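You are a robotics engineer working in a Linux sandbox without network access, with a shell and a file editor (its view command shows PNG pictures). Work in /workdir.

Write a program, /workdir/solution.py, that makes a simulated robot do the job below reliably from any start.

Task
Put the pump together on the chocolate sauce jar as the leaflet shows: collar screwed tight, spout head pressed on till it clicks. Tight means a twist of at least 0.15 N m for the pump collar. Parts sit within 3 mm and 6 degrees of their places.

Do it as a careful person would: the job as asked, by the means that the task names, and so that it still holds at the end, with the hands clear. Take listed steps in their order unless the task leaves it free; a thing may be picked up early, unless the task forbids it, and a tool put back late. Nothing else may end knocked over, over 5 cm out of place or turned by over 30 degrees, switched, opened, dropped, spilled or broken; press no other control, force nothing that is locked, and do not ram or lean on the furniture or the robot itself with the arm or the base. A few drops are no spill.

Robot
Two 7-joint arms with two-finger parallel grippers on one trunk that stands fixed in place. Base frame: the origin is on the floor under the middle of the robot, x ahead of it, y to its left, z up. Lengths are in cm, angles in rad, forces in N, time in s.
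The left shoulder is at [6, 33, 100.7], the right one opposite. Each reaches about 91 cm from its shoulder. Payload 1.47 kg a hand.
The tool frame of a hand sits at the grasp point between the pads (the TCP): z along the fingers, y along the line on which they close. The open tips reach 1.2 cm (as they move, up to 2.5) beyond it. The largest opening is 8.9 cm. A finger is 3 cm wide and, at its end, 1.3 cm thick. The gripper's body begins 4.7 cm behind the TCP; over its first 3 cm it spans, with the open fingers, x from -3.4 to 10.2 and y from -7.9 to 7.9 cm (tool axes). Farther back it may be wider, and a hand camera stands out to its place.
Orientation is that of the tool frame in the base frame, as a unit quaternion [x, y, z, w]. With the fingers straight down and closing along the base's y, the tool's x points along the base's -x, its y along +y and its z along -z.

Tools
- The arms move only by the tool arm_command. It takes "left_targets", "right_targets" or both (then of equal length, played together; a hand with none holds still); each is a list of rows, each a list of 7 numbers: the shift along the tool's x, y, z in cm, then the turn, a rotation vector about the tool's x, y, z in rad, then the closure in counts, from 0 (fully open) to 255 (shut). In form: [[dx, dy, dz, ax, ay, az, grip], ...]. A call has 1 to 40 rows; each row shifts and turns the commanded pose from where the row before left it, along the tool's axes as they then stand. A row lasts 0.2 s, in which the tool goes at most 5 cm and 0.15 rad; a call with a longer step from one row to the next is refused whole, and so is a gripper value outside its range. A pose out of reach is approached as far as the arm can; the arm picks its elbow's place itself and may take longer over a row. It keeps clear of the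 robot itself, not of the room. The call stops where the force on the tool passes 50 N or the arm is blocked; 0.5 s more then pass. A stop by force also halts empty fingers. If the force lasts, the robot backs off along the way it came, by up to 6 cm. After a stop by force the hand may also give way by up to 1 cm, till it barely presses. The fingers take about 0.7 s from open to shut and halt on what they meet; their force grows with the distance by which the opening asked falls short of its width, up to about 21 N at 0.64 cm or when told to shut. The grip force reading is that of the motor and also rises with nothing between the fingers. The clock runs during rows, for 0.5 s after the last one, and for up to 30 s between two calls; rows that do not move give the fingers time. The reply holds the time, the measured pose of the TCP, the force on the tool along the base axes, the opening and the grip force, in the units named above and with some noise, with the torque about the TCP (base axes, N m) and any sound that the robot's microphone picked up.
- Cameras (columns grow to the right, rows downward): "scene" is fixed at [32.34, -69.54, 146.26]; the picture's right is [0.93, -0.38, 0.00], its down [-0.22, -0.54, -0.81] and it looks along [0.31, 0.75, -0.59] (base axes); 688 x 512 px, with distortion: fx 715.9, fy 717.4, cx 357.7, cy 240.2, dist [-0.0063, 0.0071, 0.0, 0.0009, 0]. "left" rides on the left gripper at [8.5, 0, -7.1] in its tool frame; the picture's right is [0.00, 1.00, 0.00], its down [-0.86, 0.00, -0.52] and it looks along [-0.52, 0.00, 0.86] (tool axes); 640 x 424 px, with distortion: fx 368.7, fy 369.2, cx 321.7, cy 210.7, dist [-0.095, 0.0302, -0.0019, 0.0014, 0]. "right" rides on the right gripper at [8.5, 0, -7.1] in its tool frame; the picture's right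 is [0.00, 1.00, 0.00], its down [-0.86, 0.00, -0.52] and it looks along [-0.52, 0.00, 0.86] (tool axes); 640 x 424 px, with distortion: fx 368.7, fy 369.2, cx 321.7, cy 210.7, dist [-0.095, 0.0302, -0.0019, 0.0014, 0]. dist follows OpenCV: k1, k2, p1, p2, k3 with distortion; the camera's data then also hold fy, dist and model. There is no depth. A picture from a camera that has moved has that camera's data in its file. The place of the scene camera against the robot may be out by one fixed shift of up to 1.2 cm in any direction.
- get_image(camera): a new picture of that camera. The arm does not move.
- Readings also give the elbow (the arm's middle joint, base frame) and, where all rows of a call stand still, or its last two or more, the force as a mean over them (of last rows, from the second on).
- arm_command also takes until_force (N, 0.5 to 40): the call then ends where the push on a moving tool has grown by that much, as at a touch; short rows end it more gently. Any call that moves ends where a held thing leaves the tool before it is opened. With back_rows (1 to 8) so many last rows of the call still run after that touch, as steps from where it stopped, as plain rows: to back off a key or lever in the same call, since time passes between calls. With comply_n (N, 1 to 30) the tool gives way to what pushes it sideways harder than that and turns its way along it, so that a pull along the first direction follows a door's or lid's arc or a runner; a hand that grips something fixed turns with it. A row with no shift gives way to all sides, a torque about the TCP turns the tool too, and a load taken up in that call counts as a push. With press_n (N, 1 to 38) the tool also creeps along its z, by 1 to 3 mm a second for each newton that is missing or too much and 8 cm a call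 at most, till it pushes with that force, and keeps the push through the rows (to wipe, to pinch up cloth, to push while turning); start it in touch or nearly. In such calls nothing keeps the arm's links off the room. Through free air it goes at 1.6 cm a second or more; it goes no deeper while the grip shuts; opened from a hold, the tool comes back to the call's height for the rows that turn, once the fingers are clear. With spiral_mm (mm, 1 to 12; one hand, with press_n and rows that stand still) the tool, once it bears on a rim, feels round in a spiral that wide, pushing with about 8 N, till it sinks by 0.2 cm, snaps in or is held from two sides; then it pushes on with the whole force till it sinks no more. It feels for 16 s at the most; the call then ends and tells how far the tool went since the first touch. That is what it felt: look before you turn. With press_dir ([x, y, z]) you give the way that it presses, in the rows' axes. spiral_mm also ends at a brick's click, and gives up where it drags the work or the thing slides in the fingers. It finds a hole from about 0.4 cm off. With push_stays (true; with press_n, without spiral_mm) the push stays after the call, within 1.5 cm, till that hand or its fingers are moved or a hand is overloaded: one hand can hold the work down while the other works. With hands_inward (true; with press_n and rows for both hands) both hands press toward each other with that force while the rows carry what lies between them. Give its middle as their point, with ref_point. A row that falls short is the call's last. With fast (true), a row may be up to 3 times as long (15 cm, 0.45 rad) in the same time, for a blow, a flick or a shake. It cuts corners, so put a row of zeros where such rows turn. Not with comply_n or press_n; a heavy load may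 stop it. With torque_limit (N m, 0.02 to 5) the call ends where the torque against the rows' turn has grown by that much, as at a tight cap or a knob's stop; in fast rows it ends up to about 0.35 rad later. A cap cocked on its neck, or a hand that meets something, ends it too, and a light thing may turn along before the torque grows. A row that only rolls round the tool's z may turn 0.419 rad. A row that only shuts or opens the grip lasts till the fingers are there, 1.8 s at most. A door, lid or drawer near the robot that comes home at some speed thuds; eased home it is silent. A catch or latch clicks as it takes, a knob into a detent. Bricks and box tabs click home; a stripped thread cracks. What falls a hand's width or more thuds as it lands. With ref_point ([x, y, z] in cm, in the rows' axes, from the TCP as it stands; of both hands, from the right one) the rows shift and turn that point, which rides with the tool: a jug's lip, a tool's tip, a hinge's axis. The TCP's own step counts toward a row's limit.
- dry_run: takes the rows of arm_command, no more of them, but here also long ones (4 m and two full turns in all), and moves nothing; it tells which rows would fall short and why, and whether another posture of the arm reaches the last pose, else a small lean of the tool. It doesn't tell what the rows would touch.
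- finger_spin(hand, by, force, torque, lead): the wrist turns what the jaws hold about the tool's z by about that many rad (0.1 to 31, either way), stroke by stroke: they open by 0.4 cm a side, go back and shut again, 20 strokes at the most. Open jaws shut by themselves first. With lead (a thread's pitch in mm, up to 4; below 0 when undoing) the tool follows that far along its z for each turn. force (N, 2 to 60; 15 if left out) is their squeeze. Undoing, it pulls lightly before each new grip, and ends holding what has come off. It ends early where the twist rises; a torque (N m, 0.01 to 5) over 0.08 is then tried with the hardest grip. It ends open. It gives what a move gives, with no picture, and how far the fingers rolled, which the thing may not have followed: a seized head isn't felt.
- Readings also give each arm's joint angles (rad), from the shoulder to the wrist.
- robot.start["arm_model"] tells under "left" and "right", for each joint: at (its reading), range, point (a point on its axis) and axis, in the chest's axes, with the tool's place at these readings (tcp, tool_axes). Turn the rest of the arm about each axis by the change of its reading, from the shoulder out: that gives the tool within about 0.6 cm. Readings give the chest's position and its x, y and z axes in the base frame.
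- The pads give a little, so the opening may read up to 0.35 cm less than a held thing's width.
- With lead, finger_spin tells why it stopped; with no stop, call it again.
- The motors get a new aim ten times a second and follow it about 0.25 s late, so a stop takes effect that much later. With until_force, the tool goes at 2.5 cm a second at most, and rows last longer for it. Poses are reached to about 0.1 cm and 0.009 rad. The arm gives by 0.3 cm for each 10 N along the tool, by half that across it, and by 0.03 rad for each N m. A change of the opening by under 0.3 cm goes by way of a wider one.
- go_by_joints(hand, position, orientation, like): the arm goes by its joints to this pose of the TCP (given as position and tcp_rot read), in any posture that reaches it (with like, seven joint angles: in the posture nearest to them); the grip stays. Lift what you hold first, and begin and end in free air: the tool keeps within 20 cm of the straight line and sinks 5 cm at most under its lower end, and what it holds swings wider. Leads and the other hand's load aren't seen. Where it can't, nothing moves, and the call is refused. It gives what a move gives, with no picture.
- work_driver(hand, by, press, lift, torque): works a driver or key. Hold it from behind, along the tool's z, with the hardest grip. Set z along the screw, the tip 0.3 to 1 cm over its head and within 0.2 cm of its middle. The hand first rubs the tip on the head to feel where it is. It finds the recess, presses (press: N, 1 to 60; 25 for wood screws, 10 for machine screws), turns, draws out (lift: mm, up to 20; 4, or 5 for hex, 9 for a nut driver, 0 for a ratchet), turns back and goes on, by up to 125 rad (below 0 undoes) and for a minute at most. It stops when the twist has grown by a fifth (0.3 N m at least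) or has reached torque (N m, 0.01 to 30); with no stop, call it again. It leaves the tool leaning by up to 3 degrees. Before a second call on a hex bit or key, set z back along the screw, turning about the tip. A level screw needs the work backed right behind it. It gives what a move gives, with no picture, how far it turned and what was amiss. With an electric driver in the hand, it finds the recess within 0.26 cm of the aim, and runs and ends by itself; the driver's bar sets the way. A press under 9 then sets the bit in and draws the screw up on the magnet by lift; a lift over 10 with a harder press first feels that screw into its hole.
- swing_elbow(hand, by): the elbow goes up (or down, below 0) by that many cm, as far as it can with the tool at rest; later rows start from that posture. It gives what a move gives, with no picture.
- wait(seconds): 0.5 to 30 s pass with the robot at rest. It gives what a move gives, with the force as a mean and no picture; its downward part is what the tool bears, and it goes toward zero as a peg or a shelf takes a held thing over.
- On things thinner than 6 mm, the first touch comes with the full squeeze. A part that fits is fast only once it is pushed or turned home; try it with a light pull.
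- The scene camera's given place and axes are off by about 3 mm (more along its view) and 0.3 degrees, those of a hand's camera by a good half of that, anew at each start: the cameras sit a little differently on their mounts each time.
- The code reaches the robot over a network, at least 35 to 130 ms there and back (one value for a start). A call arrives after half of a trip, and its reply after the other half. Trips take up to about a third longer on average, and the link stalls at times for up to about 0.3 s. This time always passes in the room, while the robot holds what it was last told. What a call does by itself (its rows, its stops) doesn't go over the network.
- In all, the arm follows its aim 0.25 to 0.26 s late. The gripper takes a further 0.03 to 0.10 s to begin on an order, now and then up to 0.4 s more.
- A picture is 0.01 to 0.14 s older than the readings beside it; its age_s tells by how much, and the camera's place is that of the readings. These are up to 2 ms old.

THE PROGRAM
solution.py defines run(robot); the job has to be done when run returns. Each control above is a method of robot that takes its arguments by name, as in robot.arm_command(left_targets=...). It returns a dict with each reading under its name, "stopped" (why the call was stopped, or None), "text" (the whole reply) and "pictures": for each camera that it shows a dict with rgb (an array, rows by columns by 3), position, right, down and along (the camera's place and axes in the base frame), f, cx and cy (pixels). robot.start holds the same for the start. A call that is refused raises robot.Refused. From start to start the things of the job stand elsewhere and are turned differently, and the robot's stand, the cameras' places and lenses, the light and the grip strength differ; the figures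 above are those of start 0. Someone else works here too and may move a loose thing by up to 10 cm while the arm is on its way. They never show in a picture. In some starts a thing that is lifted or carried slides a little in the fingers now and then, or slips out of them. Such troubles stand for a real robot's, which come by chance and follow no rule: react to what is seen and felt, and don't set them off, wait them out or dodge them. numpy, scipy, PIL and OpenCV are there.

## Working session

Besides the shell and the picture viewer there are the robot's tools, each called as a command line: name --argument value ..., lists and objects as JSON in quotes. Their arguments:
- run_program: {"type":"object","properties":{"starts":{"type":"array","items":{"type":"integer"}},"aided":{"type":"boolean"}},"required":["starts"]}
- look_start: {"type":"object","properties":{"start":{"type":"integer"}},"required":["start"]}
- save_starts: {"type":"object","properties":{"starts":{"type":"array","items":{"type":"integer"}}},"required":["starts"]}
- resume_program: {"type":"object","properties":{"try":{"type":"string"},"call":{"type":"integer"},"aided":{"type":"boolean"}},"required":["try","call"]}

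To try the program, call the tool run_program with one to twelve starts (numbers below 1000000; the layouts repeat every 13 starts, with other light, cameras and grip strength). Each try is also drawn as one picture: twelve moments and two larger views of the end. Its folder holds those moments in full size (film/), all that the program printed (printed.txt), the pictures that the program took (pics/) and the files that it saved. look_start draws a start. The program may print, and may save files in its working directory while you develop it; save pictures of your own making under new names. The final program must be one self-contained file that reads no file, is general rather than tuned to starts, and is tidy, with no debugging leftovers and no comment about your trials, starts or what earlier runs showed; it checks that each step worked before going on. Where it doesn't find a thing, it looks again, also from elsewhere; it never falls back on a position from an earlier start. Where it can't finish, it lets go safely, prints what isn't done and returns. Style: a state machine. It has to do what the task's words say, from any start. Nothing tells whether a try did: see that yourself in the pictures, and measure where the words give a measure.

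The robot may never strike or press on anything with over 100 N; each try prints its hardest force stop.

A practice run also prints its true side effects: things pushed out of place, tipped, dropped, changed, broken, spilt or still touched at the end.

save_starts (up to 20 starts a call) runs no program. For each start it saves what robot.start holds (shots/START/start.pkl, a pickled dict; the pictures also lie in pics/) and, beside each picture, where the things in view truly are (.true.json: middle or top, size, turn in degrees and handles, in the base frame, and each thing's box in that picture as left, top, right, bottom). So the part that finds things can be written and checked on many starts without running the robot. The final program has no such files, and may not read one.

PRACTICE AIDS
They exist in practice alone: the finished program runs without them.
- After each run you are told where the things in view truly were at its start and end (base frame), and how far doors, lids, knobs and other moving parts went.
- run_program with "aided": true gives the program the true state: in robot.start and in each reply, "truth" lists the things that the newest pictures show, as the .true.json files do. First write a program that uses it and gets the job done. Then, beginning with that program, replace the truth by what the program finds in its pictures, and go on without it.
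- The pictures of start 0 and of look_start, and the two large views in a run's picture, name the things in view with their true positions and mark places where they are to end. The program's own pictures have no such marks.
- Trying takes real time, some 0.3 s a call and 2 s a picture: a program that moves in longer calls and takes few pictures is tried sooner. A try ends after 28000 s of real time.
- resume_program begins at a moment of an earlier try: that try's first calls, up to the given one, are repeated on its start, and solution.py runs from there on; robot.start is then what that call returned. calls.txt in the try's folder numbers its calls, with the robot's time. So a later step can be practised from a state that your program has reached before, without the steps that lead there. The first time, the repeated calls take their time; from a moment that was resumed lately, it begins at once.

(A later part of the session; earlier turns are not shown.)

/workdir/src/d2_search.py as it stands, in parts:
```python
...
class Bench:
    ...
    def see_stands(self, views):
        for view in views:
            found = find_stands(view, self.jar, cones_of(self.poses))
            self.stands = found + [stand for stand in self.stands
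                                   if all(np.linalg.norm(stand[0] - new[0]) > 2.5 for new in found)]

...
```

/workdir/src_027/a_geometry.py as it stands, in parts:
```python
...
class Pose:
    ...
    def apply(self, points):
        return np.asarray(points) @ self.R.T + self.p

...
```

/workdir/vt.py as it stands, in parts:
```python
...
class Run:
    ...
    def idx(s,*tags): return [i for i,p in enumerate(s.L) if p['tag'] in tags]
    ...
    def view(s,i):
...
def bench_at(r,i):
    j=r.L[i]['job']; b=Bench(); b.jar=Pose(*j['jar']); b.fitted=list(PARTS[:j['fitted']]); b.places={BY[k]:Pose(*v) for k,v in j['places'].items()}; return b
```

```bash
cd /workdir && cat dev.py inject.py vt.py; sed -n 1,200p src_027/c_parts.py | sed -n 10,125p
```

```text
import pickle, time, traceback
np.set_printoptions(precision=2,suppress=True,linewidth=220)
def lean(a,b=UP): return np.degrees(np.arccos(np.clip(unit(a)@unit(b),-1,1)))
class Spy:
    """Development wrapper: logs calls and pictures."""
    def __init__(s,robot):
        s.r=robot; s.start=robot.start; s.Refused=robot.Refused; s.log=[]; s.truth={}; s.state={}; s.n=0; s.tag=''; s.hook=HOOK; s.see(robot.start)
    def see(s,o):
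        s.state.update({k:v for k,v in o.items() if k not in('pictures','text','arm_model','truth')})
        for t in o.get('truth') or []: s.truth[t['name']]=t
    def __getattr__(s,name):
        def call(**k):
            if s.hook: s.hook(name,k)
            try: o=getattr(s.r,name)(**k)
            except s.Refused as e: print('   !! refused',name,e); raise
            if name!='dry_run': s.n+=1
            s.see(o)
            extra=[l.split('; the commanded')[0] for l in o['text'].split('\n') if not l.startswith(('left_','right_','chest','clock','left joints allow','right joints allow'))]
            if name=='get_image':
                p=dict(o['pictures'][k['camera']]); p.update(tag=s.tag,cam=k['camera'],state=dict(s.state),truth=dict(s.truth),seen=[t['name'] for t in o.get('truth') or []],call=s.n,job=snapshot()); s.log.append(p)
                inh=[]
                for h in HANDS:
                    T=Pose(s.state[h+'_position'],Rotation.from_quat(s.state[h+'_tcp_rot']).as_matrix()).inverse()
                    if s.state[h+'_gripper_force']>8: inh+=[(t['name'][-6:],T.apply(t['centre']),t['tilt']) for t in o.get('truth') or [] if t['name'][-3:] not in('ard','jar') and np.linalg.norm(T.apply(t['centre']))<5.5]
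                print(f'  #{s.n} pic',len(s.log)-1,k['camera'],s.tag,*(['INHAND',*inh] if inh else []))
            elif name!='dry_run':
                h=k.get('hand') or ('left' if 'left_targets' in k else 'right')
                R=Rotation.from_quat(o[h+'_tcp_rot']).as_matrix(); opt={a:b for a,b in k.items() if a not in('left_targets','right_targets','hand','position','orientation','like','press_dir','push_stays')}
                if name[0]=='g' and np.abs(np.array(o[h+'_joint angles'])-k['like']).max()>.15: extra.append('!! other posture')
                print(f'  #{s.n} t={o["clock"]}',name[:5],h[0],len(k.get(h+'_targets',[])),opt or '',np.array(o[h+'_position']),'az %.1f tilt %.1f'%(heading(R[:,1])+90,lean(R[:,2],-UP)),'F',o[h+'_wrist_force'],'M',o[h+'_moment'],'w',o[h+'_width'],o[h+'_gripper_force'],*(['q',np.array(o[h+'_joint angles'])] if name[0]=='g' else []),*extra)
            return o
        return call
    def save(s):
        for p in s.log: p['png']=cv2.imencode('.png',p.pop('rgb'))[1]
        pickle.dump({'log':s.log,'start':{k:v for k,v in s.start.items() if k!='pictures'}},open('log.pkl','wb'))
TN={'jar':'chocolate sauce jar','barrel':'pump barrel','spring':'pump spring','plunger':'pump plunger','collar':'pump collar','spout head':'spout head'}
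SPY=None; PATH=[]; JOB=None; HOOK=None
def snapshot():
    b=JOB.bench; P=lambda p:p and (p.p,p.R)
    return dict(jar=P(b.jar),fitted=len(b.fitted),places={k.name:P(v) for k,v in b.places.items()},mount={a.hand:a.mount_error for a in JOB.arms},loads={a.hand:(a.load.part.name,P(a.load.held),a.load.width) for a in JOB.arms if a.load})
def versus(thing,pose):
    t=SPY.truth.get(TN[thing.name])
    if not t or pose is None: return ''
    c=pose.apply([2.2 if thing is HEAD else 0,0,2 if thing is SPRING else thing.length/2])
    return 'ERR %s tilt %.0f/%s yaw %.0f/%.0f'%(c-t['centre'],lean(pose.axis),t['tilt'],heading(pose.R[:,0]),wrap(t['yaw']-90))
def watch(cls,name,report):
    f=getattr(cls,name)
    def g(self,*a,**k):
        t=time.process_time(); o=f(self,*a,**k); print('  >',name,*report(self,o,*a),'cpu %.1f'%(time.process_time()-t)); return o
    setattr(cls,name,g)
watch(Bench,'see_jar',lambda b,o,*a:(o,b.jar.p,versus(JAR,b.jar)))
watch(Bench,'see_label',lambda b,o,*a:(o,'%.1f'%heading(b.jar.R[:,0]),versus(JAR,b.jar)))
watch(Bench,'see_loose',lambda b,o,p,v:(p.name,o,b.places[p].p if o else '',versus(p,b.places.get(p))))
watch(Bench,'see_on_pump',lambda b,o,p,v:(p.name,o and 'proud %.2f'%(o.p[2]-b.floor-p.seat),versus(p,o)))
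def streak(b,view):
    outward = circle(UP, np.radians(heading(b.jar.p - view.camera.p) + np.arange(-60, 61, 5)))[0]
    wall = b.jar.p + BORE_RADIUS * outward + (SPRING.seat + np.linspace(1.6, 4.2, 27))[:, None, None] * UP
    return np.percentile(sample(np.abs(view.light - cv2.GaussianBlur(view.light, (0, 0), 1.5)), view.project(wall)), 80)
watch(Bench,'see_spring_in_barrel',lambda b,o,v:(o,'%.3f'%streak(b,v)))
watch(Bench,'see_rod_tip',lambda b,o,*a:(o-b.jar.p,))
watch(Bench,'see_in_hand',lambda b,o,arm,v:('change',(arm.pose@o).p-(arm.pose@arm.load.held).p,versus(arm.load.part,arm.pose@o)))
watch(Job,'lower',lambda j,o,*a:(o,'%.2f'%j.held_height,a[1:]))
_go=Job.go
def go(self,arm,*p):
    o=_go(self,arm,*p)
    if not o: print('   !! no route',arm.hand,p[0].p,'az %.0f'%p[0].azimuth)
    return o
Job.go=go
_step=Job.step
def step(self,state):
    global JOB; JOB=self
    print('STATE',state.name,self.bench.part.name,'call',SPY.n); SPY.tag=state.name.lower(); PATH.append(state.name[:3].lower() if state is not State.PICK else 'PICK'+str(len(self.bench.fitted)))
    return _step(self,state)
Job.step=step
real_run=run
def run(robot):
    global SPY
    import io,contextlib
    SPY=spy=Spy(robot); out=io.StringIO()
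    try:
        with contextlib.redirect_stdout(out):
            try: real_run(spy)
            except Exception: print(traceback.format_exc()); print('CRASH')
    finally:
        spy.save(); t=out.getvalue(); open('trace.txt','w').write(t)
        print(' '.join(PATH).replace('car ali ins che','.').replace('car ali ins pre che','.'),*[l[:150] for l in t.split('\n') if l.startswith(('Not fit','CRASH'))])
# practice only: lets go of parts in mid-carry
RNG=None; PLAN={}; DROPS=Counter()
CHANCE=1.0; MOST=1
def HOOK(name,k):
    global RNG
    if RNG is None: RNG=np.random.default_rng(int(abs(SPY.start['left_position'][0]*1000+SPY.start['right_position'][1]*77777))+SEED)
    arm=JOB.arm
    if not arm.load or SPY.tag not in('carry','align') or name=='get_image': return
    part=arm.load.part
    if id(arm.load) not in PLAN:
        PLAN[id(arm.load)]=[arm.load,RNG.uniform(1,26) if DROPS[part]<MOST and RNG.random()<CHANCE else 1e9]
    plan=PLAN[id(arm.load)]; grip=int(255*(1-(arm.load.width+.9)/FULL_OPENING))
    rows=k.get(arm.hand+'_targets')
    if rows:
        for i,row in enumerate(rows):
            plan[1]-=np.linalg.norm(row[:3])
            if plan[1]<0: row[6]=grip
    elif name=='go_by_joints' and k['hand']==arm.hand:
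        plan[1]-=max(2,np.linalg.norm(arm.pose.p-k['position']))
        if plan[1]<0: SPY.r.arm_command(**{arm.hand+'_targets':[[0,0,0,0,0,0,grip]]})
    if plan[1]<0: DROPS[part]+=1; print('   !! INJECT',part.name,arm.pose.p); PATH.append('*')
SEED=0
# offline harness for the vision code
import sys,pickle,time,glob
sys.path.insert(0,'/workdir')
exec(''.join(open('/workdir/src/'+f).read() for f in('a_geometry.py','b_plan.py','c_parts.py','d_vision.py','d2_search.py')))
from mont import load,mont
np.set_printoptions(precision=2,suppress=True,linewidth=200)
TN={'barrel':'pump barrel','spring':'pump spring','plunger':'pump plunger','collar':'pump collar','spout head':'spout head'}
def true_pose(t,part):
    if part is JAR: return Pose([*t['centre'][:2],74.8],yaw(t['yaw']-90))
    R=yaw(t['yaw']-90)@rotation([0,np.radians(t['tilt']),0]) if t['tilt']>15 else yaw(t['yaw']-90)
    return Pose(np.array(t['centre'])-R@[2.2 if part is HEAD else 0,0,(2 if part is SPRING else part.length/2)],R)
BY={p.name:p for p in PARTS}
class FA:
    def __init__(s,hand): s.hand=hand; s.mount_error=np.zeros(6); s.load=None
class Run:
    def __init__(s,d):
        s.d=d if '/' in str(d) else f'/workdir/runs/026_start{d}'; s.L=load(s.d); s.arms={h:FA(h) for h in HANDS}; s.arms['left'].other=s.arms['right']; s.arms['right'].other=s.arms['left']; s.c={}
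    def idx(s,*tags): return [i for i,p in enumerate(s.L) if p['tag'] in tags]
    def tool(s,i,h=None):
        p=s.L[i]; h=h or p['cam']; return Pose(p['state'][h+'_position'],Rotation.from_quat(p['state'][h+'_tcp_rot']).as_matrix())
    def view(s,i):
        if i not in s.c:
            p=s.L[i]
            for h,a in s.arms.items(): a.pose=s.tool(i,h); a.opening=p['state'][h+'_width']
            if 'job' in p:
                for h,a in s.arms.items():
                    a.mount_error=p['job']['mount'][h]; l=p['job']['loads'].get(h); a.load=l and Load(BY[l[0]],Pose(*l[1]),l[2],None)
            s.c[i]=View(s.arms[p['cam']],p); s.c[i].rgb=p['rgb']
        return s.c[i]
    def true(s,i,part): return true_pose(s.L[i]['truth'][TN.get(part.name,'chocolate sauce jar')],part)
def draw(view,thing,pose,covers=(),size=420,zoom=None,margin=25):
    t=Trace(view,thing,pose,covers,4); im=view.rgb.copy(); im=(255*(im/255.)**.7).astype(np.uint8); im[~view.free,2]=170
    px=t.pixels if len(t.pixels) else view.project(pose.p)[None]
    c=(px.min(0)+px.max(0))/2; z=zoom or size/((px.max(0)-px.min(0)).max()+2*margin)
    out=cv2.warpAffine(im,np.array([[z,0,size/2-z*c[0]],[0,z,size/2-z*c[1]]]),(size,size),flags=cv2.INTER_CUBIC)
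    if len(t.pixels):
        f,st=t.peaks()
        for p,o,g in zip(px,t.outline,(np.abs(f)<1.6)&(st>.2)): cv2.circle(out,tuple(np.round(((p-c)*z+size/2)*8).astype(int)),8,((0,255,0) if o else (0,200,255)) if g else ((255,0,0) if o else (255,0,255)),-1,shift=3)
    return out
X,Y,Z=np.eye(3)
def shape_report(thing,items):
    """items: (view,pose,covers). Per rim: dh, dr suggested by the residuals."""
    D={}
    for v,P,cov in items:
        t=Trace(v,thing,P,cov,5)
        if not len(t.points): continue
        f,st=t.peaks(); L=t.points; rad=np.hypot(L[:,0],L[:,1]); e=L*[1,1,0]/rad[:,None]
        d=lambda q:((v.project(P.apply(L+.01*q))-t.pixels)*t.normals).sum(1)*100
        Jh,Jr=d(UP),d(e); keys={(round(c[k][2],3),round(c[2+k],3)) for c in thing.cones for k in(0,1) if c[k][0]==0}|set(thing.bores)
        for j in range(len(L)):
            k=(round(L[j,2],3),round(rad[j],3))
            if k not in keys: k=('line',round(rad[j],3)) if any(abs(rad[j]-q[1])<1e-3 for q in keys) else None
            if k: D.setdefault(k,[]).append((Jh[j],Jr[j],f[j],st[j],t.outline[j]))
    for k,a in sorted(D.items(),key=str):
        a=np.array(a); x=np.zeros(2)
        for _ in range(8):
            w=a[:,3]/(1+(a[:,2]-a[:,:2]@x)**2); x=np.linalg.solve(a[:,:2].T@(a[:,:2]*w[:,None])+np.eye(2)*(50+len(a)*.3),a[:,:2].T@(w*a[:,2]))
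        print('  ',thing.name,k,'n',len(a),'outline %.2f'%a[:,4].mean(),'strength %.2f'%a[:,3].mean(),'dh,dr',np.round(x,3),'mad %.2f'%np.median(np.abs(a[:,2]-a[:,:2]@x)))
def calibrated(s):
    r=Run(s); ii=r.idx('calib'); T=r.true(ii[0],JAR)
    fits=[fit(JAR,T,[r.view(i)],shifts(.5,X,Y,Z)) for i in ii]
    r.jar=calibrate(T,fits,list(r.arms.values())); r.fits=fits; r.c={}; r.T=T; return r
ALL=(2,3,4,5,7,8,9,10,11,12,13)
import os
def cached(s):
    f=f'/tmp/cal_{str(s).replace("/","_")}.pkl'
    if os.path.exists(f):
        r=Run(s); r.jar,m=pickle.load(open(f,'rb')); r.jar=Pose(*r.jar)
        for h in HANDS: r.arms[h].mount_error=m[h]
        return r
    r=calibrated(s); pickle.dump(((r.jar.p,r.jar.R),{h:a.mount_error for h,a in r.arms.items()}),open(f,'wb')); return r
def nearpart(r,i):
    P=r.tool(i).p-7*UP; return min((p for p in PARTS if TN[p.name] in r.L[i]['seen']),key=lambda p:np.linalg.norm(r.L[i]['truth'][TN[p.name]]['centre']-P))

def lean(a,b=UP): return np.degrees(np.arccos(np.clip(unit(a)@unit(b),-1,1)))

def bench_at(r,i):
    j=r.L[i]['job']; b=Bench(); b.jar=Pose(*j['jar']); b.fitted=list(PARTS[:j['fitted']]); b.places={BY[k]:Pose(*v) for k,v in j['places'].items()}; return b


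@dataclass(frozen=True)
class Hold:
    """A way to hold a part: the fingers' tilt, and where they cross its axis and how deep."""
    tilt: float
    height: float
    depth: float
    width: float
    cost: float = 0.0

    def tool(self, azimuth):
        R = tool_axes(azimuth, self.tilt)
        return Pose(UP * self.height - R[:, 2] * self.depth, R)


@dataclass(eq=False)
class Thing:
    name: str
    colour: str
    cones: list
    bores: list = field(default_factory=list)  # (height, radius) of the holes in its end faces
    rests: list = field(default_factory=list)  # the ways it can lie on the board, as poses
    holds: list = field(default_factory=list)
    seat: float = 0.0  # height of its origin over the jar's foot, once fitted
    entry: float = 0.0  # the same height where it first meets the pump

    @property
    def length(self):
        return max(top[2] for _, top, _, _ in self.cones)

    @property
    def middle(self):
        return UP * self.length / 2

    def looks_round(self, pose):
        """Whether turning it about the vertical would change nothing."""
        return abs(pose.axis[2]) > 0.99 and all(top[0] == 0 for _, top, _, _ in self.cones)

    def cones_at(self, pose):
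        return [(pose.apply(foot), pose.apply(top), r0, r1) for foot, top, r0, r1 in self.cones]

    def cylinders(self, pose):
        return [(foot, top, max(r0, r1)) for foot, top, r0, r1 in self.cones_at(pose)]

    def spheres(self, pose):
        return np.array([[*(foot + (top - foot) * s), radius]
                         for foot, top, radius in self.cylinders(pose)
                         for s in np.linspace(0, 1, 2 + int(np.linalg.norm(top - foot) / 2.5))])


def cones_of(poses, *without):
    return [cone for thing, pose in poses.items() if thing not in without for cone in thing.cones_at(pose)]


def resting(tip, height, roll=0.0):
    """A thing tipped over towards its x by that many degrees, its origin at that height."""
    return Pose(UP * height, rotation([0.0, np.radians(tip), 0.0]) @ yaw(roll))


JAR_RADIUS = 5.58
JAR_SHOULDER = 11.62
LABEL_HEIGHTS = (3.4, 9.0)
LABEL_HALF_ANGLE = 78
NECK_TOP = 13.9
FLANGE_TOP = 14.9
BORE_RADIUS = 1.05
THREAD_PITCH = 0.3
THREAD_LENGTH = 0.9
SPOUT = [(np.array([1.0, 0, 1.75]), np.array([5.0, 0, 1.75]), 0.4, 0.4),
         (np.array([5.0, 0, 1.75]), np.array([6.0, 0, 0.85]), 0.4, 0.4)]

JAR = Thing(
    "jar", "any",
    turned_profile((0, JAR_RADIUS), (JAR_SHOULDER, JAR_RADIUS), (12.45, 4.8), (12.45, 1.77), (NECK_TOP, 1.77)))
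BARREL = Thing(
    "barrel", "white",
    turned_profile((0, 0.5), (0.3, 0.67), (3.6, 0.67), (4.85, 1.4), (11.2, 1.4), (11.2, 1.8), (12.3, 1.8)),
    bores=[(12.3, 1.32)],
    rests=[resting(87, 1.2)],
    holds=[Hold(90, 9.4, 1.4, 2.8), Hold(75, 9.1, 1.2, 2.8, 0.1), Hold(60, 8.6, 0.9, 2.8, 0.3),
           Hold(90, 9.4, 1.9, 2.8, 0.4), Hold(105, 9.1, 1.6, 2.8, 0.6),
           Hold(90, 12.0, 1.3, 3.55, 0.5), Hold(70, 12.0, 1.2, 3.55, 0.5), Hold(50, 12.1, 0.8, 3.55, 0.6)],
    seat=2.6, entry=NECK_TOP)
SPRING = Thing(
    "spring", "metal", turned_profile((0.05, 0.88), (3.85, 0.88)),
    rests=[resting(0, 0), resting(90, 0.9)],
    holds=[Hold(45, 4.4, 0, 1.77), Hold(32, 4.5, 0, 1.77, 0.4), Hold(60, 4.1, 0, 1.77, 0.4),
           Hold(90, 3.6, 1.95, 1.77, 0.6), Hold(75, 3.7, 1.9, 1.77, 0.7)],
    seat=7.9, entry=FLANGE_TOP)
PLUNGER = Thing(
    "plunger", "red",
    turned_profile((0, 0.8), (0.25, 1.0), (1.25, 1.0), (1.25, 0.575), (8.3, 0.575), (8.5, 0.5)),
    rests=[resting(0, 0), resting(93, 1.0)],
    holds=[Hold(45, 7.6, 0, 1.13), Hold(32, 7.8, 0, 1.13, 0.4), Hold(60, 7.4, 0, 1.13, 0.3),
           Hold(90, 6.3, 2.1, 1.13, 0.6), Hold(75, 6.3, 2.05, 1.13, 0.7)],
    seat=11.9, entry=FLANGE_TOP)
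COLLAR = Thing(
    "collar", "dark", turned_profile((0, 2.39), (2.9, 2.33)),
    bores=[(2.9, 0.645), (0, 1.95)],
    rests=[resting(0, 0), resting(90, 2.4), resting(180, 2.9)],
    holds=[Hold(44, 3.2, 0, 4.75), Hold(58, 3.0, 0, 4.75, 0.3), Hold(44, 4.1, 0, 4.75, 0.6),
           Hold(90, 2.0, 0.3, 4.75, 0.8), Hold(70, 2.4, 0.3, 4.75, 0.8)],
    seat=12.55, entry=20.4)
HEAD = Thing(
    "spout head", "dark",
    turned_profile((0, 1.28), (2.4, 1.28), (2.4, 1.9), (2.85, 1.9), (3.1, 1.62)) + SPOUT,
    bores=[(0, 0.6)],
    rests=[resting(0, 0), resting(180, 3.1)],
    holds=[Hold(45, 3.3, 0, 3.75), Hold(32, 3.3, 0, 3.75, 0.4), Hold(60, 3.1, 0, 3.75, 0.3)],
    seat=19.15, entry=20.4)
PARTS = (BARREL, SPRING, PLUNGER, COLLAR, HEAD)
```

View /workdir/start0/pics/000_scene.png

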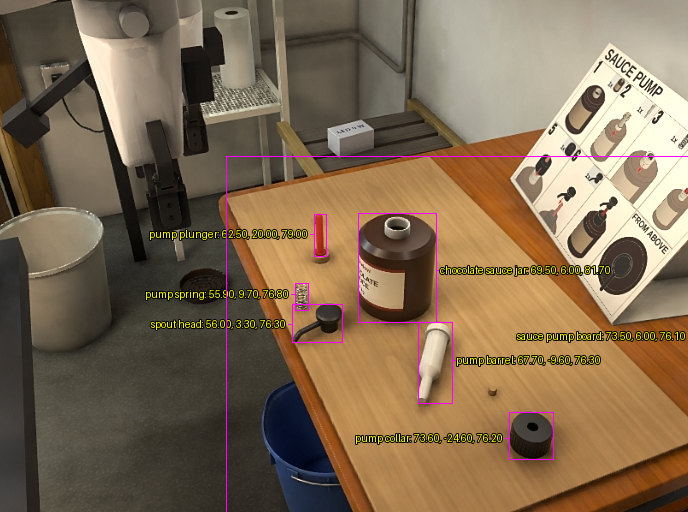

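```bash
cd /workdir && cat > /tmp/lay.py <<'E'
exec(open('/workdir/vt.py').read())
for d in sorted(glob.glob('/workdir/runs/030_start*'))[:12]:
    r=Run(d); i=r.idx('calibrate')[0]; b=bench_at(r,i); b.see_stands([r.view(k) for k in r.idx('survey') if k<i])
    print(d[-7:],'jar',b.jar.p,*[(k.name[:3],(v.apply(k.middle)-b.jar.p)[:2].round(0).tolist(),round(v.p[2]-b.floor,1)) for k,v in b.places.items()],'ST',[((s[0]-b.jar.p)[:2].round(0).tolist(),s[2]) for s in b.stands])
E
python3 /tmp/lay.py; cat exp_drop.py | head -50
```

```text
_start1 jar [74.49  1.33 75.19] ('col', [-13.0, 11.0], np.float64(2.9)) ('spo', [-8.0, -24.0], np.float64(0.0)) ('plu', [-7.0, 14.0], np.float64(0.0)) ('spr', [-6.0, 18.0], np.float64(0.0)) ('bar', [-5.0, 29.0], np.float64(1.2)) ST [([4.0, 16.0], 1.67), ([-4.0, 24.0], 0.5)]
start10 jar [69.61 -3.75 74.35] ('bar', [4.0, 25.0], np.float64(1.2)) ('col', [-11.0, -15.0], np.float64(0.0)) ('spo', [-3.0, -30.0], np.float64(0.0)) ('plu', [-7.0, 14.0], np.float64(0.0)) ('spr', [-9.0, 19.0], np.float64(0.0)) ST [([4.0, 16.0], 1.67), ([4.0, -22.0], 0.5), ([-4.0, 24.0], 0.5)]
start11 jar [69.31 -3.92 74.95] ('bar', [-12.0, 0.0], np.float64(1.2)) ('col', [4.0, -15.0], np.float64(0.0)) ('spo', [-15.0, -16.0], np.float64(0.0)) ('plu', [-7.0, 14.0], np.float64(0.0)) ('spr', [-2.0, 30.0], np.float64(0.0)) ST [([4.0, 16.0], 1.67), ([-4.0, 24.0], 0.5)]
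start12 jar [74.58 -3.91 74.9 ] ('bar', [-13.0, 7.0], np.float64(1.2)) ('col', [-3.0, -11.0], np.float64(0.0)) ('spo', [-2.0, -22.0], np.float64(0.0)) ('plu', [-7.0, 14.0], np.float64(-0.0)) ('spr', [-10.0, -1.0], np.float64(0.0)) ST [([4.0, 16.0], 1.67), ([-4.0, 24.0], 0.5)]
start13 jar [69.53  6.26 74.39] ('bar', [-2.0, -16.0], np.float64(1.2)) ('col', [4.0, -31.0], np.float64(0.0)) ('spo', [-11.0, -2.0], np.float64(0.0)) ('plu', [-7.0, 14.0], np.float64(0.0)) ('spr', [-14.0, 4.0], np.float64(0.0)) ST [([4.0, 16.0], 1.67), ([-4.0, 24.0], 0.5)]
_start2 jar [74.78  6.04 74.75] ('bar', [-12.0, 20.0], np.float64(1.2)) ('col', [-3.0, -25.0], np.float64(0.0)) ('spo', [-14.0, -1.0], np.float64(0.0)) ('plu', [-7.0, 14.0], np.float64(0.0)) ('spr', [-13.0, 13.0], np.float64(0.0)) ST [([4.0, 16.0], 1.67), ([-4.0, 24.0], 0.5)]
_start3 jar [69.58  1.04 74.45] ('bar', [-2.0, 27.0], np.float64(1.2)) ('col', [-13.0, -3.0], np.float64(0.0)) ('spo', [-5.0, -28.0], np.float64(0.0)) ('plu', [-7.0, 14.0], np.float64(0.0)) ('spr', [-15.0, 9.0], np.float64(0.0)) ST [([4.0, 16.0], 1.67), ([-4.0, 24.0], 0.5)]
_start4 jar [69.41  1.04 74.87] ('bar', [-12.0, -6.0], np.float64(1.2)) ('col', [-1.0, -20.0], np.float64(0.0)) ('spo', [4.0, -32.0], np.float64(0.0)) ('plu', [-7.0, 14.0], np.float64(0.0)) ('spr', [5.0, 10.0], np.float64(0.0)) ST [([4.0, 16.0], 1.67), ([-4.0, 24.0], 0.5)]
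_start5 jar [69.6  -4.05 74.89] ('bar', [-13.0, -4.0], np.float64(1.2)) ('col', [-3.0, -21.0], np.float64(0.0)) ('spo', [-14.0, -21.0], np.float64(0.0)) ('plu', [-7.0, 14.0], np.float64(0.0)) ('spr', [-11.0, 31.0], np.float64(0.0)) ST [([4.0, 16.0], 1.67), ([-4.0, 24.0], 0.5)]
_start7 jar [69.52 10.81 75.26] ('bar', [-1.0, 23.0], np.float64(1.2)) ('col', [12.0, -18.0], np.float64(0.0)) ('spo', [-11.0, -2.0], np.float64(0.0)) ('plu', [-7.0, 14.0], np.float64(0.0)) ('spr', [-11.0, 8.0], np.float64(0.0)) ST [([4.0, 16.0], 1.67), ([-4.0, 24.0], 0.5)]
_start8 jar [74.53  1.02 74.78] ('bar', [-11.0, -2.0], np.float64(1.2)) ('col', [-2.0, -11.0], np.float64(0.0)) ('spo', [-13.0, -14.0], np.float64(0.0)) ('plu', [-7.0, 14.0], np.float64(0.0)) ('spr', [-13.0, 14.0], np.float64(0.0)) ST [([4.0, 16.0], 1.67), ([-4.0, 24.0], 0.5)]
_start9 jar [69.63 -3.95 74.76] ('bar', [0.0, 31.0], np.float64(1.2)) ('col', [-14.0, -8.0], np.float64(0.0)) ('spo', [1.0, -18.0], np.float64(0.0)) ('plu', [-7.0, 14.0], np.float64(0.0)) ('spr', [1.0, 12.0], np.float64(0.0)) ST [([4.0, 16.0], 1.67), ([4.0, -22.0], 0.5), ([-4.0, 24.0], 0.5)]
def check(self):
    b=self.bench; part=b.part
    for a in self.arms:
        if a.closure==255: a.closure=0; a.move(still=8,until_force=30)
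    SPY.tag='dropped'; views=[]
    for spot in SURVEY_SPOTS[:2]: views+=self.views_from_above(*spot)
    t=SPY.truth[TN[part.name]]; ok=b.see_loose(part,views)
    PATH.append('\n%s %s t%d %s'%(part.name[:4],np.round(np.array(t['centre'])-[*b.jar.p[:2],74.8],1),t['tilt'],ok))
    if part is HEAD: return State.DONE
    b.fitted.append(part); return State.PICK
Job.check=check
_st=Job.step
def st(self,state):
    n=len(PATH); o=_st(self,state); PATH[n:]=[p for p in PATH[n:] if p[0]=='\n']; return o
Job.step=st
```

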